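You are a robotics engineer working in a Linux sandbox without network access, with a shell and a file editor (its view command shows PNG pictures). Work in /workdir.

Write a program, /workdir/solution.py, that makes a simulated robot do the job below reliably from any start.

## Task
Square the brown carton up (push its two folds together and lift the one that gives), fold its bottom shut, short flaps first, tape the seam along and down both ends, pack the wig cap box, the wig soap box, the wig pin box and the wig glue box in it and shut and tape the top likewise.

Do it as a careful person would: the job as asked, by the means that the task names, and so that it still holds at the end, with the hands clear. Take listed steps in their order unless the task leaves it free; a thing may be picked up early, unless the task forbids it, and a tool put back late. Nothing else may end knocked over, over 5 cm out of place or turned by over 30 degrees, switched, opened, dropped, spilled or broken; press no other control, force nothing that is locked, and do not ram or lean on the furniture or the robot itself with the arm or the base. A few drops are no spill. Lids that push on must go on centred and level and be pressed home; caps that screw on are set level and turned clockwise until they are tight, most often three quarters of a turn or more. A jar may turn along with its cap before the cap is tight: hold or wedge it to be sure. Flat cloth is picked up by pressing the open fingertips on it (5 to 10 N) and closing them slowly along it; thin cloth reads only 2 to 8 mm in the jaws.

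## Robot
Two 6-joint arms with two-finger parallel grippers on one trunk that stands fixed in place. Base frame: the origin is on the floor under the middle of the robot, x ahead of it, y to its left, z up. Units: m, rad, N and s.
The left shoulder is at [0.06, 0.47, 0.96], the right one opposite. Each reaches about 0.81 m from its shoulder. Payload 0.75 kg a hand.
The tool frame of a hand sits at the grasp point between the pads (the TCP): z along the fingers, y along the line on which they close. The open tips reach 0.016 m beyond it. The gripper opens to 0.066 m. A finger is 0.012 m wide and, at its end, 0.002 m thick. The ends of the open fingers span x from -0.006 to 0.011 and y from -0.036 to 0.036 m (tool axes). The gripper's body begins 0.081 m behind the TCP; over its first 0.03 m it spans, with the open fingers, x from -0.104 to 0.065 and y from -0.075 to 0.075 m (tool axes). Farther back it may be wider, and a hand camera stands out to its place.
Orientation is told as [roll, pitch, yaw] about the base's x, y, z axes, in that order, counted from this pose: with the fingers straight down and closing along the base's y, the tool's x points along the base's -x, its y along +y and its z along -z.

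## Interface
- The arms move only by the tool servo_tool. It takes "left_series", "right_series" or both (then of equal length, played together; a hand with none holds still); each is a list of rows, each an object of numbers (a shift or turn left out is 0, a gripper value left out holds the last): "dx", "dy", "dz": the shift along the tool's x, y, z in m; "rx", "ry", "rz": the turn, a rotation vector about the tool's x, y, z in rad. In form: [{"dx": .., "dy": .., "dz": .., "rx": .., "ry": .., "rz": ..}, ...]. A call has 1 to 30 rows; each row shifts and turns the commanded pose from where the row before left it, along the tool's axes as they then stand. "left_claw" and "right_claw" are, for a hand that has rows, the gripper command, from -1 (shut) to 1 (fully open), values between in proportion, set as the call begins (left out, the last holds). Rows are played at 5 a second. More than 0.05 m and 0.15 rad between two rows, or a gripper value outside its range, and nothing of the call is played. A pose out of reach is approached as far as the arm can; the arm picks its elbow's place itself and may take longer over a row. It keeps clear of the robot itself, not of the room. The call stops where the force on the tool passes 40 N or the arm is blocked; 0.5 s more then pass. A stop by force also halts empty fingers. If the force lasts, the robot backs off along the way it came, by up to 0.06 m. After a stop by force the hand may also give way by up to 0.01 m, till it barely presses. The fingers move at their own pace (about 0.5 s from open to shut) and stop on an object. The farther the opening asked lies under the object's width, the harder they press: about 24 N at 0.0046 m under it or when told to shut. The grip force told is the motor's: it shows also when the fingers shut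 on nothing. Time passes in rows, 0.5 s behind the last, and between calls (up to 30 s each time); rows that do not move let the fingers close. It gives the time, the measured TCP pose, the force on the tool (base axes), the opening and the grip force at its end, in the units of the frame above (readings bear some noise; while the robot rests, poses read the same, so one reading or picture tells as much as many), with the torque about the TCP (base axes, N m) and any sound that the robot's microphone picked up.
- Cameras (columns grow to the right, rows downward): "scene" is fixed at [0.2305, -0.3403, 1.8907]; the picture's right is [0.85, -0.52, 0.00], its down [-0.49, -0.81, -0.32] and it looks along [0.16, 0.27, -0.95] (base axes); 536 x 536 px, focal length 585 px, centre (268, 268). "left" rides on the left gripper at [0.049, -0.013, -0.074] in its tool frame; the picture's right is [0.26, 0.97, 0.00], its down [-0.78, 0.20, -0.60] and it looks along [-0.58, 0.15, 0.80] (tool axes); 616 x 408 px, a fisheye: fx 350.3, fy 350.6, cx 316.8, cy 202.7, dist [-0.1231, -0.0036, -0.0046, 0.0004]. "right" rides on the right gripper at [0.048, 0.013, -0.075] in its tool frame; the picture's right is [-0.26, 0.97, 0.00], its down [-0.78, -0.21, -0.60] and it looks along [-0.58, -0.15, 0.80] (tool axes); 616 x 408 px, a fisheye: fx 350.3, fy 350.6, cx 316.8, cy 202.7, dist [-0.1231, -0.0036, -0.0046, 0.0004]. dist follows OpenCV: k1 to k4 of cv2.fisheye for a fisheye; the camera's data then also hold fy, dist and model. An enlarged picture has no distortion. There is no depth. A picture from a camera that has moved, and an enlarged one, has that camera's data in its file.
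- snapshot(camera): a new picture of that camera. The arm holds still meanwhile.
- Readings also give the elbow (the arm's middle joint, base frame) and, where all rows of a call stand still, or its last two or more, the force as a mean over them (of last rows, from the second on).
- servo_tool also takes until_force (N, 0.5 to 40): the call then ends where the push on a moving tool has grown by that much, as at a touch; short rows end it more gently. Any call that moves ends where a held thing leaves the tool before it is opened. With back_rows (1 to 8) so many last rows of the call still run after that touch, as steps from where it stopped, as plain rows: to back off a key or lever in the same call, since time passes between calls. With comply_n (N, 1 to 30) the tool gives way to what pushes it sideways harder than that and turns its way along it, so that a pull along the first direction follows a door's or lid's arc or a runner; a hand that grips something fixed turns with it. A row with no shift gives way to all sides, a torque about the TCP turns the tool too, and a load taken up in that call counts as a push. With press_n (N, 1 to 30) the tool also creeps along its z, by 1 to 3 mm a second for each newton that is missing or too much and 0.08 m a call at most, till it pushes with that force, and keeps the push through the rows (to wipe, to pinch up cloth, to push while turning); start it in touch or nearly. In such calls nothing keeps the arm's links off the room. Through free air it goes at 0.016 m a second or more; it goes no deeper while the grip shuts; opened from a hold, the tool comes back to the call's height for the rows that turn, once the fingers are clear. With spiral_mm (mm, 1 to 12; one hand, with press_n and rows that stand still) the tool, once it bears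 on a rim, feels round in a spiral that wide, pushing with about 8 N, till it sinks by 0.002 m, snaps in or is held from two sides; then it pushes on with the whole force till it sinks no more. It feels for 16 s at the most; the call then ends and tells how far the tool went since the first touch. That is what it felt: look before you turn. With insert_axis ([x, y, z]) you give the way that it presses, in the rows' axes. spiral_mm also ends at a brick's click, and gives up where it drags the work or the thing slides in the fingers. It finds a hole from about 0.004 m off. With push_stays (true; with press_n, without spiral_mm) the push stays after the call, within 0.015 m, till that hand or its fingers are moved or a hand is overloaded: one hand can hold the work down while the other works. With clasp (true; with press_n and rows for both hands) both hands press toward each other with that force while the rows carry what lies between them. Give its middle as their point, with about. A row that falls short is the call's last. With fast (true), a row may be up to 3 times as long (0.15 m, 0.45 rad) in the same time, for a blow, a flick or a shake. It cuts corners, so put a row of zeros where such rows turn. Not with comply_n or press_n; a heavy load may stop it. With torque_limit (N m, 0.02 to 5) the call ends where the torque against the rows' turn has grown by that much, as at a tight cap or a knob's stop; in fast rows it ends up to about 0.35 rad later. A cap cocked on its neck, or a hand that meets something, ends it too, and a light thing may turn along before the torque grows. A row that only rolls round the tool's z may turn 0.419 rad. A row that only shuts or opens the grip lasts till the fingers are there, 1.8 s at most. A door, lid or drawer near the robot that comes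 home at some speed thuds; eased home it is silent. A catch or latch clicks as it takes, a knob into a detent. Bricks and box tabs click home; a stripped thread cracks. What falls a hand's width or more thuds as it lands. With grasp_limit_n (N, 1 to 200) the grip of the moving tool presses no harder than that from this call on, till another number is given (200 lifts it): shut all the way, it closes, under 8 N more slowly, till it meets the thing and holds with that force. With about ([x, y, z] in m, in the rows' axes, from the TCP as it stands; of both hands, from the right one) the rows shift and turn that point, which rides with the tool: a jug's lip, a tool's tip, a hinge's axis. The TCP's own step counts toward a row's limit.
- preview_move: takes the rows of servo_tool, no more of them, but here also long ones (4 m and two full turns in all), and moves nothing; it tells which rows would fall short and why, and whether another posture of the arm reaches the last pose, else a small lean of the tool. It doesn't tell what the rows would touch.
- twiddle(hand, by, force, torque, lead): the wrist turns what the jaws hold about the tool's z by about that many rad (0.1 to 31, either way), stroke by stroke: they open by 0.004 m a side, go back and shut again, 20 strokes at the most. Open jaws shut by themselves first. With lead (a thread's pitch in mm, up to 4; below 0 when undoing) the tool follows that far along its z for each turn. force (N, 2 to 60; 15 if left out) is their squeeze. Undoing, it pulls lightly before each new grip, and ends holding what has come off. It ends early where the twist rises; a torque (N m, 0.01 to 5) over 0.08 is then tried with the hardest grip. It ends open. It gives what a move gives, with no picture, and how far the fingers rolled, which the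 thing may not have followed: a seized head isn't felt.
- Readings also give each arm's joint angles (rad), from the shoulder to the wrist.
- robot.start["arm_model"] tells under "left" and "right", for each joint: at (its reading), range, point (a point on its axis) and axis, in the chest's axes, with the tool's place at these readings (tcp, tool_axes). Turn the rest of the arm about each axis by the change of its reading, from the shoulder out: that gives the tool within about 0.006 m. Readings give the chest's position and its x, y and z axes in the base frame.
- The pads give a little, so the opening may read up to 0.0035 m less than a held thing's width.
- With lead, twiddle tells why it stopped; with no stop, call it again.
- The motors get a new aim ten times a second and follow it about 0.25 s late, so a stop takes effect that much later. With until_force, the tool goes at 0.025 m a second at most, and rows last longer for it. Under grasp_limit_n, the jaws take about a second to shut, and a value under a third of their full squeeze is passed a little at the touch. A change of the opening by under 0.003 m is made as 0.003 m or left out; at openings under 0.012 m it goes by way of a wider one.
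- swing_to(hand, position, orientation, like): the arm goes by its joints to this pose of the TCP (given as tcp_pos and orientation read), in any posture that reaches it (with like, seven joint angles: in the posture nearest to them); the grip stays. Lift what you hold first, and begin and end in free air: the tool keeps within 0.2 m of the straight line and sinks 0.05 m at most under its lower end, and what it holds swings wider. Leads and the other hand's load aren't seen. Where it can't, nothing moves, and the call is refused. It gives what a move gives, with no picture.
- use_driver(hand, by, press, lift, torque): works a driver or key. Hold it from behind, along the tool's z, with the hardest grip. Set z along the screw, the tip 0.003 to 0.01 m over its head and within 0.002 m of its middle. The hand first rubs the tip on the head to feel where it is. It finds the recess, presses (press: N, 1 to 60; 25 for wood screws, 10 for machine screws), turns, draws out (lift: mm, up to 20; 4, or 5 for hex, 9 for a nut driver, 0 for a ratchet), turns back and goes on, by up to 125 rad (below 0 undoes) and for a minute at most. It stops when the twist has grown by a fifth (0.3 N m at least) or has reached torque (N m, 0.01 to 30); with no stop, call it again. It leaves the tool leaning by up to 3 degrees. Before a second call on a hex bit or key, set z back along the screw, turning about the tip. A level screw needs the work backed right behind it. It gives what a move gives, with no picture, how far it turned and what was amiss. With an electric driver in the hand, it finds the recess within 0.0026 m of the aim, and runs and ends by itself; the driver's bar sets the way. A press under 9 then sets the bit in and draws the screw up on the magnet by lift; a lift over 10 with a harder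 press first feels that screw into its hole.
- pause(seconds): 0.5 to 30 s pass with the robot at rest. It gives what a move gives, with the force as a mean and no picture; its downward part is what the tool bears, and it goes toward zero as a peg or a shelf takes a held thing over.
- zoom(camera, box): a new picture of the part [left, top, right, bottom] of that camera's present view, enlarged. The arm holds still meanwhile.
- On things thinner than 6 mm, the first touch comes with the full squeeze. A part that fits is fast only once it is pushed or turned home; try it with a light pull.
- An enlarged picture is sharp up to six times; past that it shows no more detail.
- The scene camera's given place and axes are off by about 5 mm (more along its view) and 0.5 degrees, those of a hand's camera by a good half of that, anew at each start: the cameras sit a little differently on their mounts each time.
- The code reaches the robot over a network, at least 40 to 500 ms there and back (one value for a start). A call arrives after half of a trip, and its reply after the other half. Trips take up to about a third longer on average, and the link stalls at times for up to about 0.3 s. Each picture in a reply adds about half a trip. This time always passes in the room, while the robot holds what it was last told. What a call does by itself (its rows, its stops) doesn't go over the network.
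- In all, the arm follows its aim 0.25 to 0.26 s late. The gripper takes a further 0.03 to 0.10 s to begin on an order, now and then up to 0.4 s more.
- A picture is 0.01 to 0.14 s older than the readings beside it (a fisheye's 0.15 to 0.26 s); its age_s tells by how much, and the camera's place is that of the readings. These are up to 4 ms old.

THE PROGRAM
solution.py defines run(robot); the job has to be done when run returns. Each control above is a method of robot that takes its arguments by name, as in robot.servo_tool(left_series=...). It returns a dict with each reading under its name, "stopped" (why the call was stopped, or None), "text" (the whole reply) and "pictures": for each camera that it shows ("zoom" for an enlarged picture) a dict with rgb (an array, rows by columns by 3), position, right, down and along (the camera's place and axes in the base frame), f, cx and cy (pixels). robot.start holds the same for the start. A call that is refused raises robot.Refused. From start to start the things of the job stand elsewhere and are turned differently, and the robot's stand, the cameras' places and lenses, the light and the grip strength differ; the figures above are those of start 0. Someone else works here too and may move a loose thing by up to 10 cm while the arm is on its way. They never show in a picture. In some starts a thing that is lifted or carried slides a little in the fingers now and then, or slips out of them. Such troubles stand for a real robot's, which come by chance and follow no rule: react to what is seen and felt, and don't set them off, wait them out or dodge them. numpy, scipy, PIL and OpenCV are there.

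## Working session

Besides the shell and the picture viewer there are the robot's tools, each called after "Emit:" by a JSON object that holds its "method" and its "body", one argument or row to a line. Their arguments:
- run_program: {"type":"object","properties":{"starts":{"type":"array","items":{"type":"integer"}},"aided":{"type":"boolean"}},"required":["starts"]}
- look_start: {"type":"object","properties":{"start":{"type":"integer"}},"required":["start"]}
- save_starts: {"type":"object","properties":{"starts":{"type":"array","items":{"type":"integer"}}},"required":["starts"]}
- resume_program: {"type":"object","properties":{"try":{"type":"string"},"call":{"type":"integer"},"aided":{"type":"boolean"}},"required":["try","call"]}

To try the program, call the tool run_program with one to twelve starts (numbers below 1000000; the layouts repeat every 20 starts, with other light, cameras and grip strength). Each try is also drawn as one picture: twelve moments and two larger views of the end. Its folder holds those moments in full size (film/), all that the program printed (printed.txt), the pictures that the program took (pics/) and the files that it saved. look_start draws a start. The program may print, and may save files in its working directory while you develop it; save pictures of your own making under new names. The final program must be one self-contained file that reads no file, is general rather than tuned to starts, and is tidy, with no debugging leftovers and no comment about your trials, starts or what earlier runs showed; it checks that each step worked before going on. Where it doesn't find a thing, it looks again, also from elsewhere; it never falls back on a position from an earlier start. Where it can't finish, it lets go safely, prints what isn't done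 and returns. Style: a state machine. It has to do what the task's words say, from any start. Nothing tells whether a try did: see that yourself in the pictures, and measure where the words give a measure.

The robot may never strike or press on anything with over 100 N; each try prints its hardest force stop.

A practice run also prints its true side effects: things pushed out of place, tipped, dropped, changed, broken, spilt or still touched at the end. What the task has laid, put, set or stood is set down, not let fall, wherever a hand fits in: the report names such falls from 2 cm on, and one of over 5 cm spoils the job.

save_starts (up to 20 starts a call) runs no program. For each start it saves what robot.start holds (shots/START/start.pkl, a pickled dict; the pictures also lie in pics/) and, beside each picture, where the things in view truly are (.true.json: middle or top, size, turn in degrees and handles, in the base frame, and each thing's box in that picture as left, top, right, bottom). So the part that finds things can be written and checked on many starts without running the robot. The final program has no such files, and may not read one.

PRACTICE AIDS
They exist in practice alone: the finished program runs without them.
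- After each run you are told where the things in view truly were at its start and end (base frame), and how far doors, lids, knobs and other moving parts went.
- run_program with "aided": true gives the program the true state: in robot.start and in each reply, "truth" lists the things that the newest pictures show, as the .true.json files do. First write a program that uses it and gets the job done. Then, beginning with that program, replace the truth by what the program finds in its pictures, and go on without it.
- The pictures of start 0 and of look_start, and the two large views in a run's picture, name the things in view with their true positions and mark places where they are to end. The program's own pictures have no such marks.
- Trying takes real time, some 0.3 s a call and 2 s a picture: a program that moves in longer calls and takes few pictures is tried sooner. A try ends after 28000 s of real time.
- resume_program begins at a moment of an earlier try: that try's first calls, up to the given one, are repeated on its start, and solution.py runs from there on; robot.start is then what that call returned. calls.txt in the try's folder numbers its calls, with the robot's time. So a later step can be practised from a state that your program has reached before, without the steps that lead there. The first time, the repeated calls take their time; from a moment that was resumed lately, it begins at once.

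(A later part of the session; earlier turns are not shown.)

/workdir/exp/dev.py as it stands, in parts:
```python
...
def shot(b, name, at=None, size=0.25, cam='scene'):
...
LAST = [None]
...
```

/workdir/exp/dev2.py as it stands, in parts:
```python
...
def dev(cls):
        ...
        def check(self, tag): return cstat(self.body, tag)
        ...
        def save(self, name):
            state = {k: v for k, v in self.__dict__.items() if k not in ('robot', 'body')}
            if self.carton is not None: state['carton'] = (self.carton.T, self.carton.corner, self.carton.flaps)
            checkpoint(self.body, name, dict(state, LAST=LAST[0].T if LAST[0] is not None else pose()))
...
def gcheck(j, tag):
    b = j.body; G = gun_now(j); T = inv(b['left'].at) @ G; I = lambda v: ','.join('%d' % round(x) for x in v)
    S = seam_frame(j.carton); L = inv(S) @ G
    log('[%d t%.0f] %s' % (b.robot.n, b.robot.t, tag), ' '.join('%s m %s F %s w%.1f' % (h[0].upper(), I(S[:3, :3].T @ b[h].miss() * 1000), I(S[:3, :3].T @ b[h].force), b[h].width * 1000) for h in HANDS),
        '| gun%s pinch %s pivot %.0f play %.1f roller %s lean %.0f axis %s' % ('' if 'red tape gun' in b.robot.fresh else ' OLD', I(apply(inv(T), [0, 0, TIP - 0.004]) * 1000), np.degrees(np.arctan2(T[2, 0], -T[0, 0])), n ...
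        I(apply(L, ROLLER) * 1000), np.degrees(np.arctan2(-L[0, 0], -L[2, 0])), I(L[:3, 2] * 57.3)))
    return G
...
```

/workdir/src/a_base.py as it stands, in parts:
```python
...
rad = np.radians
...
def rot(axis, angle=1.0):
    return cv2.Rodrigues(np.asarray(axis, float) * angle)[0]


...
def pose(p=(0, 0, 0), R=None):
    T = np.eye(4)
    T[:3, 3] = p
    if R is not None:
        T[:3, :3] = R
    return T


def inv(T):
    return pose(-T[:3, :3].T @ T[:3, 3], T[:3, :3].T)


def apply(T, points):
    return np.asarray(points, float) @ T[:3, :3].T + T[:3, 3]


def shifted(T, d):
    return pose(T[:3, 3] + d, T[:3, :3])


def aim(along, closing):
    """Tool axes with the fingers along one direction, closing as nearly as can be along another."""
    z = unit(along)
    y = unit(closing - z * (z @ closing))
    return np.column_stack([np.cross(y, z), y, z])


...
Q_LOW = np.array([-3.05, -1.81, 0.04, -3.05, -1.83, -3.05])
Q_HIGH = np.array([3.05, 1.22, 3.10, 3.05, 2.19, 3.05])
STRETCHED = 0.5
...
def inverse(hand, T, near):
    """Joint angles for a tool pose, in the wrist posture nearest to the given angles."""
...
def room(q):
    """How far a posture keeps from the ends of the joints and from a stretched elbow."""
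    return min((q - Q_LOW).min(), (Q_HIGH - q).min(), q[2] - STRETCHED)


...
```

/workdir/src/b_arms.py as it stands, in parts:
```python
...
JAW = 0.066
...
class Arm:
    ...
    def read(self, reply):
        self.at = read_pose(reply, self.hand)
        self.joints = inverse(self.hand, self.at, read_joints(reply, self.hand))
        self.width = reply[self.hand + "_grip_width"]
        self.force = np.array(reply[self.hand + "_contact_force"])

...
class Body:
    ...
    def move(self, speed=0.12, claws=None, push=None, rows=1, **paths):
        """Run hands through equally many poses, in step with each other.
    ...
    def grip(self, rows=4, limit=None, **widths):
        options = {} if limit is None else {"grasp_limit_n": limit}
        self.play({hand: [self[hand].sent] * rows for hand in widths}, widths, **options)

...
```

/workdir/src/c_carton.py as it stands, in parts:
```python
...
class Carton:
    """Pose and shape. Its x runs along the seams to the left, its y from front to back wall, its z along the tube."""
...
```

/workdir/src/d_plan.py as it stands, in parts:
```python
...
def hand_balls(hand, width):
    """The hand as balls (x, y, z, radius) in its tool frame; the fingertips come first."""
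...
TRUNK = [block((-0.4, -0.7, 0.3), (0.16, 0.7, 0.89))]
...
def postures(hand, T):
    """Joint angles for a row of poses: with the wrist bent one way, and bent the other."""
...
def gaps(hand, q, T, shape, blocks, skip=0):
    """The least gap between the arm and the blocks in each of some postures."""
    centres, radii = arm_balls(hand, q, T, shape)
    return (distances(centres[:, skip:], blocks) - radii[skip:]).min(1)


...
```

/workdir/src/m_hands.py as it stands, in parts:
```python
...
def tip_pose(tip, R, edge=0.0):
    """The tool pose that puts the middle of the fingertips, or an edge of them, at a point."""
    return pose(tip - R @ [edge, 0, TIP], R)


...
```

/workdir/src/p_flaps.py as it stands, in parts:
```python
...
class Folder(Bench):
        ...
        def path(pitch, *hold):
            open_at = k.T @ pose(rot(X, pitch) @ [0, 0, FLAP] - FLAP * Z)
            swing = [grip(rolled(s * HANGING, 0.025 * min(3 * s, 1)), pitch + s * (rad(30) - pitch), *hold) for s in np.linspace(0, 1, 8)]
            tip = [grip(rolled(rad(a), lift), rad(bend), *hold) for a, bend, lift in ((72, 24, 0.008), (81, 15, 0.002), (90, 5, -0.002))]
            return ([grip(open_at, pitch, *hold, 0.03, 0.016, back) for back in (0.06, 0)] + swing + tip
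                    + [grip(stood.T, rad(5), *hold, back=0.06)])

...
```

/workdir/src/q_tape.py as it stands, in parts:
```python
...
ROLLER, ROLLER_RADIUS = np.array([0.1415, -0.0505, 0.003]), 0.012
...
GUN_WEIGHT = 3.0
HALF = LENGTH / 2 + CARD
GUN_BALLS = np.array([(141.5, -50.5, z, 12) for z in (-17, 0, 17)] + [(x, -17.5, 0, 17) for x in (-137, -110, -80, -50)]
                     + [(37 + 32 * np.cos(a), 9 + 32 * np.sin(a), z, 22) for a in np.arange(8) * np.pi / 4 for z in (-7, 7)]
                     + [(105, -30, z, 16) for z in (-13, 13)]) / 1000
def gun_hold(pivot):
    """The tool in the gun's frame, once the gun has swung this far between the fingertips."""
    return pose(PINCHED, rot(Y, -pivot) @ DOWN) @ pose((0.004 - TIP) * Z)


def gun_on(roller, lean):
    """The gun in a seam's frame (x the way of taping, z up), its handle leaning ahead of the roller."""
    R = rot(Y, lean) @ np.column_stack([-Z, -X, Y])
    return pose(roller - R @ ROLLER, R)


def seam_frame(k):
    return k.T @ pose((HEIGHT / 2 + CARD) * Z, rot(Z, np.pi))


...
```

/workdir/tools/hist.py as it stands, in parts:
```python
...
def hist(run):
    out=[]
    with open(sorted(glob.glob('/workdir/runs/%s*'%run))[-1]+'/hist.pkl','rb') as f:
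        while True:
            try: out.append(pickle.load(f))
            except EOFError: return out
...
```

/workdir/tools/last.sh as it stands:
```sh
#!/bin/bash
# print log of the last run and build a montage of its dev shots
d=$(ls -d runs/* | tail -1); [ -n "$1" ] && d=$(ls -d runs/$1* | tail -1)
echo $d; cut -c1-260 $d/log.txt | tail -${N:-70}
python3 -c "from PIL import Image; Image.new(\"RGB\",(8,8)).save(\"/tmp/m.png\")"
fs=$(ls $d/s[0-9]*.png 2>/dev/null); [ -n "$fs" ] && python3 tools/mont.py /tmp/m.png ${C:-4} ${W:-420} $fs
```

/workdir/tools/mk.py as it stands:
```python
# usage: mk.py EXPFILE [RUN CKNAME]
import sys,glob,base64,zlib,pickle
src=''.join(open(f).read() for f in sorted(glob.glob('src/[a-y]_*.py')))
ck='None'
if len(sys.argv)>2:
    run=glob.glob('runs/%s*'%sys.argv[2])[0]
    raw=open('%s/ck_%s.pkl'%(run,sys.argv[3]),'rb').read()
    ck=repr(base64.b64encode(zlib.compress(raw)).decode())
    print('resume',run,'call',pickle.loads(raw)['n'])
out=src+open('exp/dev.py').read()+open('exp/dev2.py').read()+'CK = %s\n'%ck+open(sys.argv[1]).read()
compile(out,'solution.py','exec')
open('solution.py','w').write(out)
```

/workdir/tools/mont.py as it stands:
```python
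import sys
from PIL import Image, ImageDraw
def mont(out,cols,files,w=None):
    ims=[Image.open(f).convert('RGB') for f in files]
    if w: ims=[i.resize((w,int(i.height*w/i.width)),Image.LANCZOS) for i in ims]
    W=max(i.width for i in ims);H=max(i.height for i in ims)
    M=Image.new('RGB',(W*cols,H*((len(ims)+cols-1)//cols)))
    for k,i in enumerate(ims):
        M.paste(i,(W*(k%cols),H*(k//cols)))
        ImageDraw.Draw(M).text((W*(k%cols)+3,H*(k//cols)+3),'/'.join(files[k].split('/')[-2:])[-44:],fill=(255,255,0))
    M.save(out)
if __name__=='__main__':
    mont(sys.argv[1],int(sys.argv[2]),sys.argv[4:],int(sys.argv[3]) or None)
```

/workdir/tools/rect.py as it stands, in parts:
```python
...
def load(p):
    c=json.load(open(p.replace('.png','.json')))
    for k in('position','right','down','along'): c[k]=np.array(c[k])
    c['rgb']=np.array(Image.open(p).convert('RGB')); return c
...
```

```bash
cd /workdir
cat > exp/t8.py <<'EOF'
def run(robot):
    j = dev(Taper)(robot); b = j.body; r = j.robot
    S = seam_frame(j.carton); t, n = S[:3, 0], S[:3, 1]; E = HALF + ROLLER_RADIUS; W = GUN_WEIGHT * Z
    r.snapshot(camera='scene')
    dy = 0.004
    P = lambda s, z, lean=0: S @ gun_on(np.array([s, dy, z]), rad(lean)) @ j.hold
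    def go(s, z, lean, Ft, Fz, sp=0.05):
        b.move(sp, left=P(s, z, lean), push=dict(left=W + Ft * t - Fz * Z), rows=2); j.gcheck('%d,%d,%d F%g,%g' % (s * 1000, z * 1000, lean, Ft, Fz))
        return 'rip' in str(b.reply.get('heard'))
    def look(tag, at=-0.1):
        shot(b, 's', S[:3, 3] + at * t, 0.14); r.snapshot(camera='scene'); j.check('')
    lean = 64
    go(0.115, 0.048, 30, 0, 0, 0.1); go(0.118, 0.044, lean, 0, 0, 0.1)
    for s, z, F in ((0.114, 0.036, 0), (0.106, 0.032, -2), (0.098, 0.032, -4), (0.092, 0.032, -6), (0.09, 0.026, -6), (0.09, 0.016, -6), (0.09, 0.006, -6), (0.09, -0.006, -6)):
        go(s, z, lean, F, 0)
    look('end', 0.1)
    j.save('wall')
    go(0.09, -0.012, 54, -5, 0, 0.1); go(0.094, -0.018, 44, -5, 0)
    go(0.16, -0.03, 30, 0, 0, 0.1); go(0.18, 0.03, 10, 0, 0, 0.1); go(0.12, 0.12, 0, 0, 0, 0.1)
    b.move(0.08, right=shifted(b['right'].goal, 0.06 * Z), push=dict(right=0 * Z)); j.check('right off')
    b.move(0.15, left=P(-0.02, 0.1, 0))
    j.save('taped')
    V = S @ tip_pose(np.array([0.2, 0.0, 0.03]), rot(Y, rad(35)) @ aim(-Z, -Y))
    b.move(right=V, claws=dict(right=JAW)); shot(b, 'r', cam='right'); j.check('')
EOF
python3 tools/mk.py exp/t8.py 055 piv
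```

```text
resume runs/055_start9 call 118
```

Emit:
{"method": "resume_program", "body": {
  "try": "055_start9",
  "call": 118,
  "aided": true
}}

```text
start 9: the program ran to its end; ended at 229 s after 22 calls; force stops 0; side effects: pc gun is still touched; picture: runs/056_start9/film.png
truly, at the start (base frame, m): brown carton middle [0.4, 0.165, 0.742], turned -90.0 degrees; wig cap box middle [0.278, -0.202, 0.761], turned -97.0 degrees; brown carton inside top [0.355, 0.165, 0.818], turned -90.0 degrees; wig soap box middle [0.364, -0.209, 0.76], turned -95.0 degrees; wig pin box middle [0.446, -0.216, 0.758], turned -94.0 degrees; wig glue box middle [0.517, -0.222, 0.759], turned -92.0 degrees; brown carton left bottom flap middle [0.315, 0.2, 0.748], turned to 0.0 degrees (shut 90.0, open 0.0); brown carton front bottom flap middle [0.311, 0.165, 0.742], turned to 0.0 degrees (shut 90.0, open 0.0); brown carton left wall middle [0.4, 0.2, 0.748], turned to 2.0 degrees (shut 90.0, open 0.0); brown carton back bottom flap middle [0.311, 0.015, 0.751], turned to 0.0 degrees (shut 90.0, open 0.0); order tray middle [0.398, -0.212, 0.745], turned -95.0 degrees; brown carton back wall middle [0.4, 0.015, 0.751], turned to 178.0 degrees (shut 90.0, open 0.0); brown carton left top flap middle [0.485, 0.2, 0.748], turned to 0.0 degrees (shut 90.0, open 0.0); brown carton front top flap middle [0.489, 0.165, 0.742], turned to 0.0 degrees (shut 90.0, open 0.0); brown carton back top flap middle [0.489, 0.015, 0.751], turned to 0.0 degrees (shut 90.0, open 0.0); red tape gun middle [0.401, 0.418, 0.773], turned -4.0 degrees
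truly, at the end (base frame, m): brown carton middle [0.32, 0.179, 0.866], turned -138.0 degrees; wig cap box middle [0.278, -0.202, 0.761], turned -97.0 degrees; brown carton inside top [0.371, 0.122, 0.911], turned -138.0 degrees; wig soap box middle [0.364, -0.209, 0.76], turned -95.0 degrees; wig pin box middle [0.446, -0.216, 0.758], turned -94.0 degrees; wig glue box middle [0.517, -0.222, 0.759], turned -92.0 degrees; brown carton right wall middle [0.286, 0.045, 0.866], turned to 87.5 degrees (shut 90.0, open 0.0); red tape gun middle [0.414, 0.159, 1.159], turned -118.0 degrees; brown carton right bottom flap middle [0.315, 0.069, 0.91], turned to 94.5 degrees (shut 90.0, open 0.0); brown carton right top flap middle [0.286, 0.045, 0.782], turned to -0.0 degrees (shut 90.0, open 0.0); brown carton back bottom flap middle [0.392, 0.089, 0.917], turned to 90.2 degrees (shut 90.0, open 0.0); brown carton front bottom flap middle [0.345, 0.15, 0.917], turned to 90.3 degrees (shut 90.0, open 0.0); brown carton back wall middle [0.418, 0.061, 0.866], turned to 92.5 degrees (shut 90.0, open 0.0); brown carton left bottom flap middle [0.423, 0.17, 0.912], turned to 92.6 degrees (shut 90.0, open 0.0); brown carton front top flap middle [0.32, 0.178, 0.778], turned to 1.4 degrees (shut 90.0, open 0.0); brown carton back top flap middle [0.418, 0.061, 0.778], turned to 0.5 degrees (shut 90.0, open 0.0)
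truly, parts that move: brown carton left bottom flap turns from 90 (shut) to 0 (open) degrees: 0 at the start, 0 to 92.6 on the way, 92.6 at the end; brown carton front bottom flap turns from 90 (shut) to 0 (open) degrees: 0 at the start, 0 to 90.4 on the way, 90.3 at the end; brown carton left wall turns from 90 (shut) to 0 (open) degrees: 2 at the start, 2 to 87.5 on the way, 87.5 at the end; brown carton back bottom flap turns from 90 (shut) to 0 (open) degrees: 0 at the start, 0 to 90.2 on the way, 90.2 at the end; brown carton back wall turns from 90 (shut) to 0 (open) degrees: 178 at the start, 92.5 to 178 on the way, 92.5 at the end; brown carton left top flap turns from 90 (shut) to 0 (open) degrees: 0 at the start, 0 to 0 on the way, 0 at the end; brown carton front top flap turns from 90 (shut) to 0 (open) degrees: 0 at the start, 0 to 1.4 on the way, 1.4 at the end; brown carton back top flap turns from 90 (shut) to 0 (open) degrees: 0 at the start, -3.5 to 0.5 on the way, 0.5 at the end
```

```bash
cd /workdir; N=70 C=2 W=600 tools/last.sh
```

```text
runs/056_start9
[120 t203] 115,48,30 F0,0 L m 1,-1,2 F -14,-14,-18 w21.7 R m 0,-3,5 F -1,1,25 w0.0 | gun pinch -108,-18,13 pivot 141 play -4.8 roller 138,-1,37 lean 24 axis -3,57,0
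[121 t206] 118,44,64 F0,0 L m -2,0,4 F -28,-18,-13 w21.7 R m 0,-3,5 F 0,1,25 w0.0 | gun pinch -112,-14,10 pivot 141 play -4.6 roller 128,0,18 lean 58 axis -2,57,0
[122 t207] 114,36,64 F0,0 L m -1,0,3 F 30,20,2 w21.7 R m 0,-3,5 F 0,1,24 w0.0 | gun pinch -112,-15,11 pivot 141 play -4.8 roller 124,2,11 lean 58 axis -2,57,0
[123 t208] 106,32,64 F-2,0 L m -3,0,7 F 14,11,-2 w21.7 R m 0,-3,5 F 1,1,24 w0.0 | gun pinch -112,-14,10 pivot 141 play -4.6 roller 114,0,9 lean 58 axis -2,57,0
[124 t209] 98,32,64 F-4,0 L m -8,2,7 F 26,18,1 w21.7 R m 0,-3,5 F 1,1,25 w0.0 | gun pinch -113,-15,11 pivot 141 play -4.7 roller 99,0,10 lean 58 axis -2,57,0
[125 t210] 92,32,64 F-6,0 L m -11,3,7 F 26,19,1 w21.7 R m 0,-3,5 F 1,0,24 w0.0 | gun pinch -113,-15,11 pivot 142 play -4.8 roller 91,-2,10 lean 58 axis -3,57,0
[126 t211] 90,26,64 F-6,0 L m -12,4,11 F 24,16,2 w21.7 R m 0,-3,5 F 1,0,25 w0.0 | gun pinch -113,-14,11 pivot 141 play -4.6 roller 86,0,10 lean 58 axis -3,57,0
  .. call 127 servo_tool ['heard: rip']
[127 t212] 90,16,64 F-6,0 L m -13,4,17 F 13,9,5 w21.7 R m 0,-3,5 F 2,1,24 w0.0 | gun pinch -113,-14,11 pivot 142 play -4.2 roller 83,-1,10 lean 60 axis -3,57,0
[128 t213] 90,6,64 F-6,0 L m -13,5,17 F 4,2,8 w21.7 R m 0,-3,5 F 0,2,25 w0.0 | gun pinch -112,-15,11 pivot 142 play -2.9 roller 75,0,10 lean 62 axis -3,57,0
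  .. call 129 servo_tool ['heard: rip']
[129 t214] 90,-6,64 F-6,0 L m -12,6,17 F 5,2,9 w22.0 R m 0,-3,5 F 2,1,24 w0.0 | gun pinch -112,-14,11 pivot 142 play -0.8 roller 69,0,9 lean 65 axis -3,57,0
[131 t214]  L 158,-79,1071 m 13,4,17 F -2,-5,8 w22 R 363,32,941 m -2,2,5 F -1,-2,24 w0
     carton 365,124,866 ex az42 el-0 ez 0,0,-100 corner 87.5 bottom 90,93,90,94 top 6,0,-3,0 (err 1 n9)
== checkpoint wall 131
[132 t216] 90,-12,54 F-5,0 L m -12,2,18 F 19,14,6 w22.6 R m 0,-3,5 F 3,2,23 w0.0 | gun pinch -111,-15,12 pivot 142 play 1.4 roller 64,-2,10 lean 57 axis -3,57,1
[133 t218] 94,-18,44 F-5,0 L m -14,2,22 F 15,13,9 w22.9 R m 0,-3,5 F 2,1,25 w0.0 | gun pinch -110,-16,12 pivot 142 play 1.7 roller 62,-2,10 lean 48 axis -3,57,0
  .. call 134 servo_tool ['heard: rip, snap']
[134 t219] 160,-30,30 F0,0 L m -3,-5,20 F -11,-12,-12 w22.6 R m 0,-3,5 F 4,1,24 w0.0 | gun pinch -112,-20,13 pivot 142 play -9.6 roller 204,-4,-32 lean 18 axis -3,57,0
[135 t221] 180,30,10 F0,0 L m 0,-2,-1 F 3,1,-11 w22.0 R m 0,-3,5 F 1,0,24 w0.0 | gun pinch -109,-17,15 pivot 140 play -7.0 roller 211,0,24 lean 3 axis 3,57,0
[136 t223] 120,120,0 F0,0 L m 0,-2,1 F -4,-18,-24 w21.7 R m 0,-3,5 F 3,1,24 w0.0 | gun pinch -107,-16,14 pivot 139 play -6.0 roller 147,5,122 lean -6 axis 0,57,1
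[137 t225] right off L 303,63,1295 m -1,2,2 F -7,13,-22 w22 R 367,28,996 m 2,-2,0 F -2,-2,-9 w0
     carton 369,120,866 ex az42 el0 ez 0,0,-100 corner 87.5 bottom 90,93,90,94 top 6,0,0,0 (err 1 n9)
== checkpoint taped 138
[140 t229]  L 411,155,1273 m 2,0,0 F 5,-4,2 w22 R 211,-17,964 m 0,0,0 F 4,18,-2 w66
     carton 369,120,866 ex az42 el0 ez 0,0,-100 corner 87.5 bottom 90,93,90,94 top 1,0,0,0 (err 1 n9)
```

View /tmp/m.png

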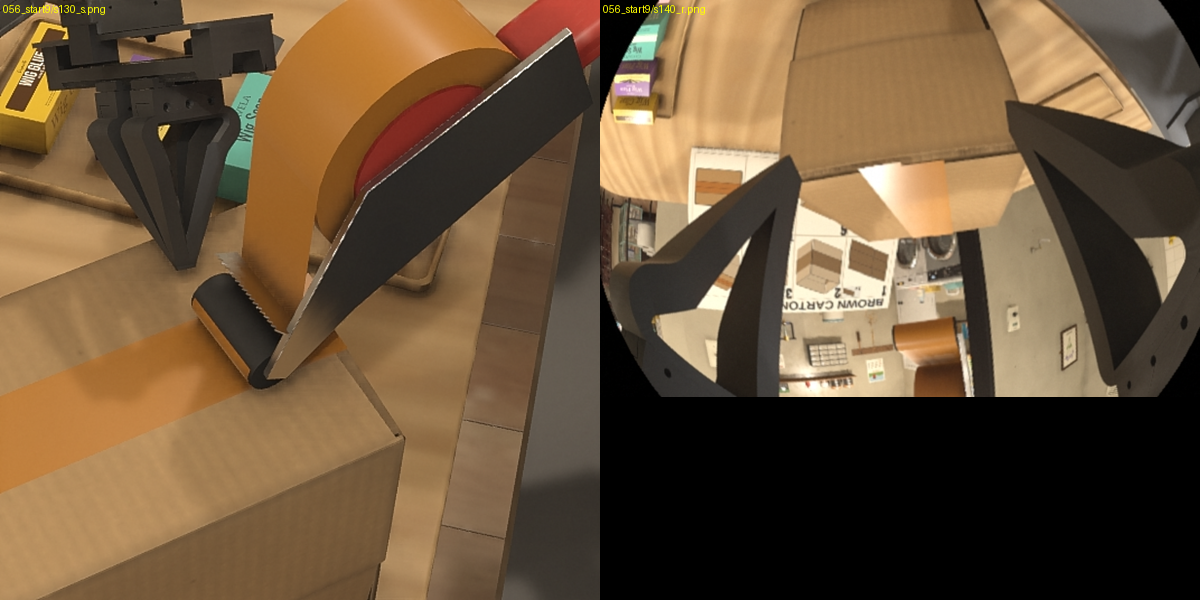

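```bash
cd /workdir; sed -i 's/for s, z, F in .*/for s, z, F in ((0.122, 0.022, 0), (0.11, 0.022, -2), (0.102, 0.024, -4), (0.096, 0.028, -6), (0.092, 0.03, -7), (0.09, 0.022, -7), (0.09, 0.012, -7), (0.09, 0.0, -7)):/' exp/t8.py; python3 tools/mk.py exp/t8.py 055 piv
```

```text
resume runs/055_start9 call 118
```

Emit:
{"method": "resume_program", "body": {
  "try": "055_start9",
  "call": 118,
  "aided": true
}}

```text
start 9: the program ran to its end; ended at 229 s after 22 calls; force stops 0; side effects: pc gun is still touched; picture: runs/057_start9/film.png
truly, at the start (base frame, m): brown carton middle [0.4, 0.165, 0.742], turned -90.0 degrees; wig cap box middle [0.278, -0.202, 0.761], turned -97.0 degrees; brown carton inside top [0.355, 0.165, 0.818], turned -90.0 degrees; wig soap box middle [0.364, -0.209, 0.76], turned -95.0 degrees; wig pin box middle [0.446, -0.216, 0.758], turned -94.0 degrees; wig glue box middle [0.517, -0.222, 0.759], turned -92.0 degrees; brown carton left bottom flap middle [0.315, 0.2, 0.748], turned to 0.0 degrees (shut 90.0, open 0.0); brown carton front bottom flap middle [0.311, 0.165, 0.742], turned to 0.0 degrees (shut 90.0, open 0.0); brown carton left wall middle [0.4, 0.2, 0.748], turned to 2.0 degrees (shut 90.0, open 0.0); brown carton back bottom flap middle [0.311, 0.015, 0.751], turned to 0.0 degrees (shut 90.0, open 0.0); order tray middle [0.398, -0.212, 0.745], turned -95.0 degrees; brown carton back wall middle [0.4, 0.015, 0.751], turned to 178.0 degrees (shut 90.0, open 0.0); brown carton left top flap middle [0.485, 0.2, 0.748], turned to 0.0 degrees (shut 90.0, open 0.0); brown carton front top flap middle [0.489, 0.165, 0.742], turned to 0.0 degrees (shut 90.0, open 0.0); brown carton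 back top flap middle [0.489, 0.015, 0.751], turned to 0.0 degrees (shut 90.0, open 0.0); red tape gun middle [0.401, 0.418, 0.773], turned -4.0 degrees
truly, at the end (base frame, m): brown carton middle [0.32, 0.178, 0.866], turned -138.0 degrees; wig cap box middle [0.278, -0.202, 0.761], turned -97.0 degrees; brown carton inside top [0.372, 0.121, 0.911], turned -138.0 degrees; wig soap box middle [0.364, -0.209, 0.76], turned -95.0 degrees; wig pin box middle [0.446, -0.216, 0.758], turned -94.0 degrees; wig glue box middle [0.517, -0.222, 0.759], turned -92.0 degrees; brown carton right wall middle [0.286, 0.044, 0.866], turned to 87.5 degrees (shut 90.0, open 0.0); red tape gun middle [0.416, 0.157, 1.16], turned -106.0 degrees; brown carton right bottom flap middle [0.315, 0.069, 0.91], turned to 94.5 degrees (shut 90.0, open 0.0); brown carton right top flap middle [0.286, 0.044, 0.782], turned to -0.0 degrees (shut 90.0, open 0.0); brown carton back bottom flap middle [0.393, 0.088, 0.917], turned to 90.2 degrees (shut 90.0, open 0.0); brown carton front bottom flap middle [0.346, 0.15, 0.917], turned to 90.3 degrees (shut 90.0, open 0.0); brown carton back wall middle [0.418, 0.06, 0.866], turned to 92.5 degrees (shut 90.0, open 0.0); brown carton left bottom flap middle [0.423, 0.169, 0.912], turned to 92.6 degrees (shut 90.0, open 0.0); brown carton front top flap middle [0.321, 0.178, 0.778], turned to 1.4 degrees (shut 90.0, open 0.0); brown carton back top flap middle [0.418, 0.06, 0.778], turned to 1.1 degrees (shut 90.0, open 0.0)
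truly, parts that move: brown carton left bottom flap turns from 90 (shut) to 0 (open) degrees: 0 at the start, 0 to 92.6 on the way, 92.6 at the end; brown carton front bottom flap turns from 90 (shut) to 0 (open) degrees: 0 at the start, 0 to 90.4 on the way, 90.3 at the end; brown carton left wall turns from 90 (shut) to 0 (open) degrees: 2 at the start, 2 to 87.5 on the way, 87.5 at the end; brown carton back bottom flap turns from 90 (shut) to 0 (open) degrees: 0 at the start, 0 to 90.2 on the way, 90.2 at the end; brown carton back wall turns from 90 (shut) to 0 (open) degrees: 178 at the start, 92.5 to 178 on the way, 92.5 at the end; brown carton left top flap turns from 90 (shut) to 0 (open) degrees: 0 at the start, 0 to 0 on the way, 0 at the end; brown carton front top flap turns from 90 (shut) to 0 (open) degrees: 0 at the start, 0 to 1.4 on the way, 1.4 at the end; brown carton back top flap turns from 90 (shut) to 0 (open) degrees: 0 at the start, -3.5 to 1.1 on the way, 1.1 at the end
```

```bash
cd /workdir; N=70 C=2 W=500 tools/last.sh
```

```text
runs/057_start9
[120 t203] 115,48,30 F0,0 L m 1,-1,2 F -14,-14,-18 w21.7 R m 0,-3,5 F -1,1,25 w0.0 | gun pinch -108,-18,13 pivot 141 play -4.8 roller 138,-1,37 lean 24 axis -3,57,0
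[121 t206] 118,44,64 F0,0 L m -1,0,4 F -27,-17,-13 w21.7 R m 0,-3,5 F 0,1,25 w0.0 | gun pinch -112,-15,11 pivot 141 play -5.0 roller 129,1,18 lean 57 axis -2,57,0
[122 t207] 122,22,64 F0,0 L m -1,0,3 F 5,3,3 w21.7 R m 0,-3,5 F 0,1,24 w0.0 | gun pinch -113,-14,10 pivot 141 play -4.4 roller 131,0,-4 lean 58 axis -2,57,0
[123 t208] 110,22,64 F-2,0 L m -1,-1,6 F 29,18,1 w22.0 R m 0,-3,5 F 1,1,24 w0.0 | gun pinch -113,-15,11 pivot 141 play -6.2 roller 126,1,-10 lean 55 axis -2,57,1
[124 t209] 102,24,64 F-4,0 L m -2,-1,6 F 29,17,0 w22.6 R m 0,-3,5 F 1,1,24 w0.0 | gun pinch -114,-16,11 pivot 142 play -9.3 roller 126,0,-18 lean 52 axis -3,57,1
  .. call 125 servo_tool ['heard: rip']
[125 t210] 96,28,64 F-6,0 L m -4,1,7 F 30,19,0 w23.5 R m 0,-3,5 F 1,0,24 w0.0 | gun pinch -115,-16,11 pivot 142 play -11.4 roller 127,-2,-22 lean 49 axis -4,57,1
[126 t211] 92,30,64 F-7,0 L m -6,1,7 F 29,17,0 w24.1 R m 0,-3,5 F 0,0,25 w0.0 | gun pinch -115,-17,11 pivot 144 play -13.4 roller 127,-5,-25 lean 47 axis -8,57,3
[127 t212] 90,22,64 F-7,0 L m -6,1,8 F 29,18,-1 w24.4 R m 0,-3,5 F 2,1,24 w0.0 | gun pinch -115,-17,11 pivot 145 play -13.6 roller 127,-9,-33 lean 47 axis -9,56,3
  .. call 128 servo_tool ['heard: rip']
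[128 t214] 90,12,64 F-7,0 L m -7,1,11 F 15,7,1 w24.4 R m 0,-3,5 F 0,2,25 w0.0 | gun pinch -115,-18,11 pivot 145 play -14.0 roller 129,-10,-43 lean 46 axis -9,56,3
[129 t215] 90,0,64 F-7,0 L m -6,2,6 F 5,-1,1 w24.4 R m 0,-3,5 F 2,1,24 w0.0 | gun pinch -115,-17,11 pivot 145 play -13.8 roller 128,-10,-58 lean 46 axis -10,56,3
[131 t215]  L 151,-81,1066 m 6,3,6 F -4,-3,1 w24 R 364,32,941 m -2,2,5 F -1,-2,24 w0
     carton 366,124,866 ex az42 el-0 ez 0,0,-100 corner 87.5 bottom 90,93,90,94 top 6,0,-3,0 (err 1 n9)
== checkpoint wall 131
  .. call 132 servo_tool ['heard: snap']
[132 t216] 90,-12,54 F-5,0 L m -7,1,6 F 22,16,-1 w24.4 R m 0,-3,5 F 3,2,23 w0.0 | gun pinch -114,-18,12 pivot 145 play -13.9 roller 131,-13,-56 lean 38 axis -10,56,1
[133 t218] 94,-18,44 F-5,0 L m -8,1,6 F 19,16,1 w24.1 R m 0,-3,5 F 2,1,25 w0.0 | gun pinch -114,-19,12 pivot 144 play -13.8 roller 137,-8,-51 lean 29 axis -8,57,0
[134 t219] 160,-30,30 F0,0 L m 1,-2,2 F 2,0,-12 w22.9 R m 0,-3,5 F 3,1,24 w0.0 | gun pinch -112,-19,13 pivot 140 play -10.0 roller 202,3,-50 lean 19 axis -4,57,1
[135 t221] 180,30,10 F0,0 L m 1,-2,0 F 3,1,-11 w22.0 R m 0,-3,5 F 1,0,24 w0.0 | gun pinch -109,-18,14 pivot 138 play -7.1 roller 212,10,25 lean 2 axis 0,57,2
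[136 t223] 120,120,0 F0,0 L m 0,-2,1 F -4,-17,-24 w21.7 R m 0,-3,5 F 3,0,24 w0.0 | gun pinch -107,-17,14 pivot 137 play -5.8 roller 146,16,123 lean -6 axis -3,57,3
[137 t225] right off L 303,62,1295 m -2,1,2 F -8,14,-22 w22 R 366,28,995 m 1,-2,-1 F -2,-2,-9 w0
     carton 369,119,866 ex az42 el-0 ez 0,0,-100 corner 87.5 bottom 90,93,90,94 top 6,0,1,0 (err 1 n9)
== checkpoint taped 138
[140 t229]  L 410,156,1274 m 2,1,1 F 0,-2,-5 w22 R 210,-17,963 m 0,0,-1 F 4,18,-2 w66
     carton 369,119,866 ex az42 el-0 ez 0,0,-100 corner 87.5 bottom 90,93,90,94 top 1,0,1,0 (err 1 n9)
```

View /tmp/m.png

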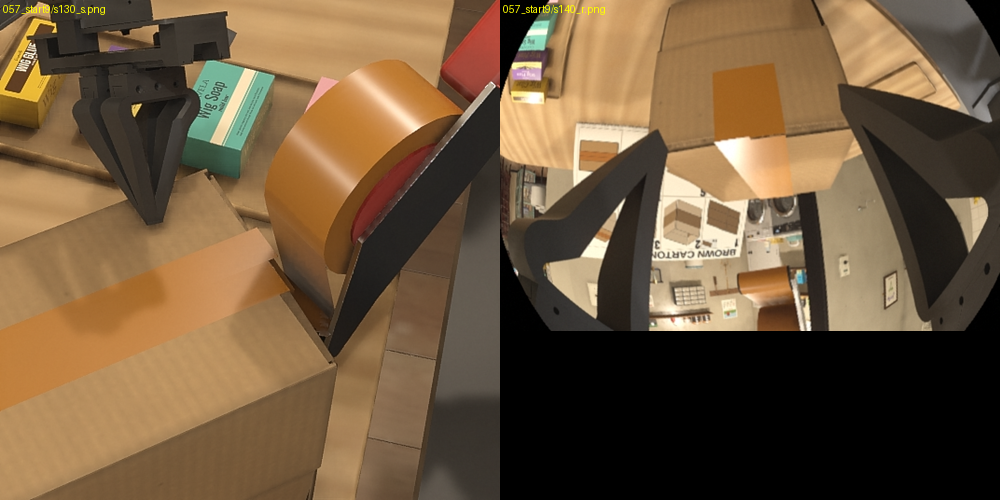

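```bash
cd /workdir
cat tools/lay.py; python3 - <<'EOF'
import pickle,glob,sys
sys.path.insert(0,'tools')
for run in ('057_start9','013_start0','014_start0','012_start2','023_start2'):
    try:
        f=open('runs/%s/hist.pkl'%run,'rb'); m=[0,0]
        while True:
            try: n,k,r,a=pickle.load(f)
            except EOFError: break
            m=[max(m[0],r.get('left_grip_force',0)),max(m[1],r.get('right_grip_force',0))]
        print(run,m)
    except Exception as e: print(run,e)
EOF
python3 - <<'EOF'
import sys; sys.path.insert(0,'/workdir/tools')
import json,glob,numpy as np
for s in range(20):
    T={}
    for f in glob.glob('/workdir/shots/%d/pics/*.true.json'%s)+glob.glob('/workdir/shots/%d/*.true.json'%s):
        d=json.load(open(f)); d=d if isinstance(d,list) else d.get('things',d)
        for t in d: T[t['name']]=t
    g=lambda k:(np.round(T[k].get('centre',[0,0])[:2],3).tolist(),T[k].get('yaw')) if k in T else None
    print(s,g('brown carton'),'gun',g('red tape gun'),'tray',g('order tray'),'leaf',g('carton leaflet'), [k for k in T if 'flap' not in k and 'wall' not in k and 'wig' not in k and k not in('brown carton','red tape gun','order tray','carton leaflet','brown carton inside')])
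EOF
```

```text
import json,glob,pickle,numpy as np
def things(s):
    T={}
    for f in glob.glob('/workdir/shots/%d/pics/*.true.json'%s):
        d=json.load(open(f))
        for t in (d if isinstance(d,list) else d['things']): T[t['name']]=t
    return T
def root(T):
    for k,off in (('brown carton',[0,0,0]),('brown carton back wall',[0,.15,0]),('brown carton front top flap',[-.089,0,0]),('brown carton back top flap',[-.089,.15,0]),('brown carton back bottom flap',[.089,.15,0])):
        if k in T: return np.array(T[k]['centre'])+off
if __name__=='__main__':
  for s in range(20):
    T=things(s); c=root(T)
    g=T.get('red tape gun'); bx=[T[k] for k in T if k.startswith('wig')]
    print(s, c[:2].round(3), 'gun',(np.array(g['centre'])-c)[:2].round(3),g['yaw'], ' '.join('%s(%d,%d,%d)'%(b['name'][4],*((np.array(b['centre'])-c)[:2]*1000),int(b['yaw'])) for b in sorted(bx,key=lambda b:b['centre'][0])), [(k,((np.array(T[k]['centre'])-c)[:2]*1000).round().tolist(),T[k]['yaw']) for k in T if 'carton' not in k and 'wig' not in k and 'gun' not in k and 'packing' not in k])
057_start9 [33.2, 26.0]
013_start0 [24.2, 0.2]
014_start0 [24.3, 0.2]
012_start2 [0.1, 0.1]
023_start2 [Errno 2] No such file or directory: 'runs/023_start2/hist.pkl'
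0 None gun ([0.501, 0.411], 3.0) tray None leaf None ['packing tray']
1 ([0.35, 0.165], -90.0) gun None tray ([0.353, -0.261], -88.0) leaf None []
2 ([0.5, 0.065], -90.0) gun ([0.505, 0.308], -1.0) tray ([0.503, -0.343], -76.0) leaf None []
3 ([0.5, 0.265], -90.0) gun None tray ([0.506, -0.087], -90.0) leaf None []
4 ([0.45, 0.215], -90.0) gun ([0.455, 0.478], -8.0) tray ([0.462, -0.174], -78.0) leaf None []
5 None gun None tray ([0.462, -0.251], -93.0) leaf None []
6 ([0.35, 0.265], -90.0) gun ([0.362, 0.507], -2.0) tray ([0.339, -0.111], -88.0) leaf None ['packing tray']
7 ([0.45, 0.165], -90.0) gun None tray ([0.445, -0.244], -96.0) leaf None []
8 None gun ([0.458, 0.477], -8.0) tray ([0.453, -0.193], -78.0) leaf None ['packing tray']
9 ([0.4, 0.165], -90.0) gun ([0.401, 0.418], -4.0) tray ([0.398, -0.212], -95.0) leaf None []
10 None gun None tray ([0.362, -0.189], -94.0) leaf None []
11 None gun None tray None leaf None []
12 ([0.4, 0.165], -90.0) gun ([0.416, 0.395], 0.0) tray ([0.421, -0.219], -107.0) leaf None []
13 None gun None tray None leaf None []
14 ([0.5, 0.115], -90.0) gun None tray ([0.498, -0.243], -87.0) leaf None []
15 ([0.5, 0.115], -90.0) gun None tray ([0.5, -0.312], -93.0) leaf None []
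16 ([0.4, 0.215], -90.0) gun None tray ([0.412, -0.176], -79.0) leaf None []
17 ([0.35, 0.165], -90.0) gun ([0.355, 0.399], -1.0) tray ([0.349, -0.254], -100.0) leaf None []
18 ([0.5, 0.115], -90.0) gun ([0.509, 0.39], 2.0) tray ([0.522, -0.229], -84.0) leaf None []
19 None gun ([0.359, 0.444], -11.0) tray ([0.374, -0.255], -88.0) leaf None []
```

```bash
cd /workdir
cat > /tmp/opt.py <<'EOF'
import glob,pickle,itertools
exec(''.join(open(f).read() for f in sorted(glob.glob('src/[a-y]_*.py'))))
np.set_printoptions(precision=2,suppress=True,linewidth=200)
PINCHED=np.array([-0.088,-0.0175,0.004])
def ev(x,y,az,piv,top,lc):
    S=pose([x,y,top],rot(Z,rad(az+180))); H=gun_hold(rad(piv))
    sh=np.r_[hand_balls('left',.022), np.c_[apply(inv(H), GUN_BALLS[:, :3]), GUN_BALLS[:, 3]]]
    path=[(-.10,-.05,-3),(-.10,.015,-3),(0,.012,5),(.1,.012,10),(.11,.03,lc*.6),(.10,.03,lc),(.10,-.005,lc)]
    T=np.array([S@gun_on(np.array([s,0,z]),rad(l))@H for s,z,l in path])
    q=min(postures('left',T),key=strain)
    el=q[:,2]-STRETCHED; ends=np.minimum(q-Q_LOW,Q_HIGH-q).min(1)
    g=gaps('left',q,T,hand_balls('left',.022),TRUNK).min()
    best=-9
    for lean in (25,35,45):
        R=rot(Y,rad(lean))@aim(-Z,Y); Tr=np.array([S@tip_pose(np.array([.07,0,z]),R) for z in (.06,0)])
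        qr=min(postures('right',Tr),key=strain); best=max(best,min((qr[:,2]-STRETCHED).min(),np.minimum(qr-Q_LOW,Q_HIGH-qr).min()))
    return el[:3].min(),el[3:].min(),ends.min(),np.abs(q[:,4]).min(),g,best
for piv in (105,115,125):
  for y in (.09,.17):
    for az in (10,20,30,40):
        a=ev(.41,y,az,piv,.92,64); b=ev(.41,y,az,piv,.847,62)
        print(piv,y,az,'legs: first %.2f last %.2f ends %.2f wr %.2f trunk %.3f right %.2f'%a,'| up: %.2f %.2f %.2f %.2f %.3f %.2f'%b)
EOF
python3 /tmp/opt.py
```

```text
105 0.09 10 legs: first -1.02 last 0.36 ends -0.56 wr 1.59 trunk 0.126 right 0.44 | up: -0.73 0.75 -0.27 1.39 0.064 0.39
105 0.09 20 legs: first -0.86 last 0.18 ends -0.40 wr 1.76 trunk 0.126 right 0.61 | up: -0.57 0.63 -0.11 1.48 0.064 0.50
105 0.09 30 legs: first -0.70 last -0.39 ends -0.24 wr 1.94 trunk 0.126 right 0.71 | up: -0.41 0.12 0.05 1.56 0.064 0.59
105 0.09 40 legs: first -0.54 last -0.82 ends -0.36 wr 1.83 trunk 0.015 right 0.72 | up: 0.03 -0.66 -0.20 1.46 0.009 0.65
105 0.17 10 legs: first -0.80 last 0.73 ends -0.34 wr 1.55 trunk 0.126 right -0.53 | up: -0.50 1.04 -0.04 1.36 0.064 -0.42
105 0.17 20 legs: first -0.66 last 0.63 ends -0.20 wr 1.65 trunk 0.126 right -0.30 | up: -0.36 0.97 0.10 1.38 0.064 0.16
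105 0.17 30 legs: first -0.51 last 0.51 ends -0.05 wr 1.70 trunk 0.126 right 0.31 | up: 0.11 0.80 0.40 1.43 0.064 0.34
105 0.17 40 legs: first -0.37 last -0.16 ends 0.06 wr 1.68 trunk 0.126 right 0.52 | up: 0.38 0.27 0.21 1.40 0.064 0.42
115 0.09 10 legs: first -0.83 last 0.63 ends -0.37 wr 1.36 trunk 0.123 right 0.44 | up: -0.54 0.95 -0.08 1.17 0.060 0.39
115 0.09 20 legs: first -0.65 last 0.52 ends -0.19 wr 1.48 trunk 0.123 right 0.61 | up: -0.37 0.86 0.09 1.21 0.060 0.50
115 0.09 30 legs: first -0.48 last 0.21 ends -0.02 wr 1.56 trunk 0.123 right 0.71 | up: 0.16 0.50 0.47 1.27 0.060 0.59
115 0.09 40 legs: first -0.32 last -0.58 ends -0.12 wr 1.44 trunk 0.066 right 0.72 | up: 0.45 -0.43 0.02 1.18 0.060 0.65
115 0.17 10 legs: first -0.63 last 0.90 ends -0.17 wr 1.35 trunk 0.123 right -0.53 | up: -0.35 1.19 0.11 1.16 0.060 -0.42
115 0.17 20 legs: first -0.48 last 0.84 ends -0.02 wr 1.41 trunk 0.123 right -0.30 | up: 0.17 1.14 0.54 1.16 0.060 0.16
115 0.17 30 legs: first -0.32 last 0.75 ends 0.14 wr 1.44 trunk 0.123 right 0.31 | up: 0.45 1.00 0.57 1.19 0.060 0.34
115 0.17 40 legs: first 0.22 last 0.37 ends 0.30 wr 1.41 trunk 0.123 right 0.52 | up: 0.65 0.58 0.41 1.17 0.060 0.42
125 0.09 10 legs: first -0.63 last 0.84 ends -0.17 wr 1.13 trunk 0.119 right 0.44 | up: -0.36 1.12 0.10 0.94 0.056 0.39
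125 0.09 20 legs: first -0.44 last 0.77 ends 0.02 wr 1.20 trunk 0.119 right 0.61 | up: 0.21 1.06 0.65 0.95 0.056 0.50
125 0.09 30 legs: first -0.02 last 0.56 ends 0.44 wr 1.25 trunk 0.119 right 0.71 | up: 0.51 0.76 0.59 1.00 0.056 0.59
125 0.09 40 legs: first 0.35 last -0.34 ends 0.12 wr 1.16 trunk 0.119 right 0.72 | up: 0.72 0.15 0.29 0.93 0.056 0.65
125 0.17 10 legs: first -0.46 last 1.07 ends -0.00 wr 1.14 trunk 0.119 right -0.53 | up: 0.17 1.34 0.60 0.95 0.056 -0.42
125 0.17 20 legs: first -0.15 last 1.03 ends 0.31 wr 1.17 trunk 0.119 right -0.30 | up: 0.47 1.30 0.77 0.93 0.056 0.16
125 0.17 30 legs: first 0.30 last 0.96 ends 0.63 wr 1.18 trunk 0.119 right 0.31 | up: 0.68 1.18 0.73 0.94 0.056 0.34
125 0.17 40 legs: first 0.54 last 0.66 ends 0.49 wr 1.18 trunk 0.119 right 0.52 | up: 0.86 0.82 0.59 0.96 0.056 0.42
```

```bash
cd /workdir; cat > /tmp/chk.py <<'EOF'
import glob,pickle
exec(''.join(open(f).read() for f in sorted(glob.glob('src/[a-y]_*.py'))))
np.set_printoptions(precision=2,suppress=True)
ck=pickle.load(open('runs/052_start9/ck_corner.pkl','rb'))
S=seam_frame(Carton(*ck['extra']['carton'])); q0=ck['arms']['left']['q']
for tilt in (0,8,14):
    q=q0
    for s,z,l in ((.1,.03,0),(.12,.03,30),(.122,.03,62),(.122,.012,62),(.1,.012,62),(.095,-.02,62)):
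        T=S@pose([s,0,z],rot(X,rad(tilt)))@gun_on(np.zeros(3),rad(l))@gun_hold(rad(130)); q=inverse('left',T,q)
        print(tilt,l,q,'room %.2f'%room(q))
EOF
python3 /tmp/chk.py
cat > exp/t9.py <<'EOF'
def run(robot):
    j = dev(Taper)(robot); b = j.body; r = j.robot
    S = seam_frame(j.carton); t, n = S[:3, 0], S[:3, 1]; E = HALF + ROLLER_RADIUS; W = GUN_WEIGHT * Z
    r.snapshot(camera='scene')
    dy = 0.0
    P = lambda s, z, lean=0: S @ pose([s, dy, z], rot(X, rad(12) * min(1, max(lean - 10, 0) / 30))) @ gun_on(np.zeros(3), rad(lean)) @ j.hold
    def go(s, z, lean, Ft, Fz, sp=0.05):
        b.move(sp, left=P(s, z, lean), push=dict(left=W + Ft * t - Fz * Z), rows=2); j.gcheck('%d,%d,%d F%g,%g g%.0f' % (s * 1000, z * 1000, lean, Ft, Fz, b.reply['left_grip_force']))
    def look(tag, at=-0.1):
        shot(b, 's', S[:3, 3] + at * t, 0.14); r.snapshot(camera='scene'); j.check('')
    lean = 61
    go(0.1, 0.025, 8, 0, 0); b.grip(limit=20, left=0.0)
    go(0.115, 0.028, 30, 0, 0, 0.1); go(0.124, 0.02, lean, 0, 0, 0.1)
    for s, z, F in ((0.124, 0.004, 0), (0.116, 0.004, -2), (0.11, 0.006, -3), (0.105, 0.008, -4), (0.1, 0.01, -5), (0.096, 0.012, -6), (0.094, 0.012, -8), (0.094, 0.0, -8), (0.094, -0.012, -8), (0.094, -0.024, -8)):
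        go(s, z, lean, F, 0)
    look('end', 0.1)
    go(0.094, -0.028, 50, -6, 0, 0.1); go(0.096, -0.03, 44, -5, 0)
    go(0.16, -0.03, 30, 0, 0, 0.1); go(0.16, 0.03, 10, 0, 0, 0.1); go(0.12, 0.12, 0, 0, 0, 0.1)
    b.move(0.08, right=shifted(b['right'].goal, 0.06 * Z), push=dict(right=0 * Z)); j.check('right off')
    b.move(0.15, left=P(-0.02, 0.1, 0))
    j.save('taped')
    V = S @ tip_pose(np.array([0.2, 0.0, 0.03]), rot(Y, rad(35)) @ aim(-Z, -Y))
    b.move(right=V, claws=dict(right=JAW)); shot(b, 'r', cam='right'); j.check('')
EOF
python3 tools/mk.py exp/t9.py 052 corner
```

```text
0 0 [-1.05 -0.04  1.32  0.15  1.18 -0.23] room 0.82
0 30 [-1.57  0.33  0.94  0.8   1.56 -0.42] room 0.44
0 62 [-1.79  0.95  0.35  1.26  1.85 -0.14] room -0.15
0 62 [-1.79  0.9   0.52  1.23  1.81 -0.25] room 0.02
0 62 [-1.77  0.76  0.77  1.21  1.75 -0.35] room 0.27
0 62 [-1.76  0.74  0.91  1.19  1.7  -0.47] room 0.41
8 0 [-1.1  -0.23  1.6   0.24  0.97 -0.31] room 1.10
8 30 [-1.65  0.17  1.25  0.93  1.44 -0.65] room 0.75
8 62 [-1.84  0.77  0.76  1.3   1.78 -0.45] room 0.26
8 62 [-1.84  0.77  0.82  1.29  1.76 -0.51] room 0.32
8 62 [-1.81  0.68  0.99  1.28  1.72 -0.58] room 0.47
8 62 [-1.81  0.68  1.09  1.27  1.69 -0.68] room 0.50
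14 0 [-1.14 -0.37  1.79  0.33  0.82 -0.41] room 1.29
14 30 [-1.72  0.08  1.44  1.04  1.39 -0.82] room 0.80
14 62 [-1.87  0.72  0.92  1.36  1.77 -0.62] room 0.42
14 62 [-1.87  0.72  0.97  1.35  1.76 -0.67] room 0.43
14 62 [-1.84  0.64  1.11  1.34  1.73 -0.73] room 0.46
14 62 [-1.84  0.66  1.2   1.33  1.7  -0.83] room 0.49
resume runs/052_start9 call 113
```

```bash
cd /workdir; sed -i 's/rad(12) \* min/rad(7) * min/' exp/t9.py; python3 tools/mk.py exp/t9.py 052 corner
```

```text
resume runs/052_start9 call 113
```

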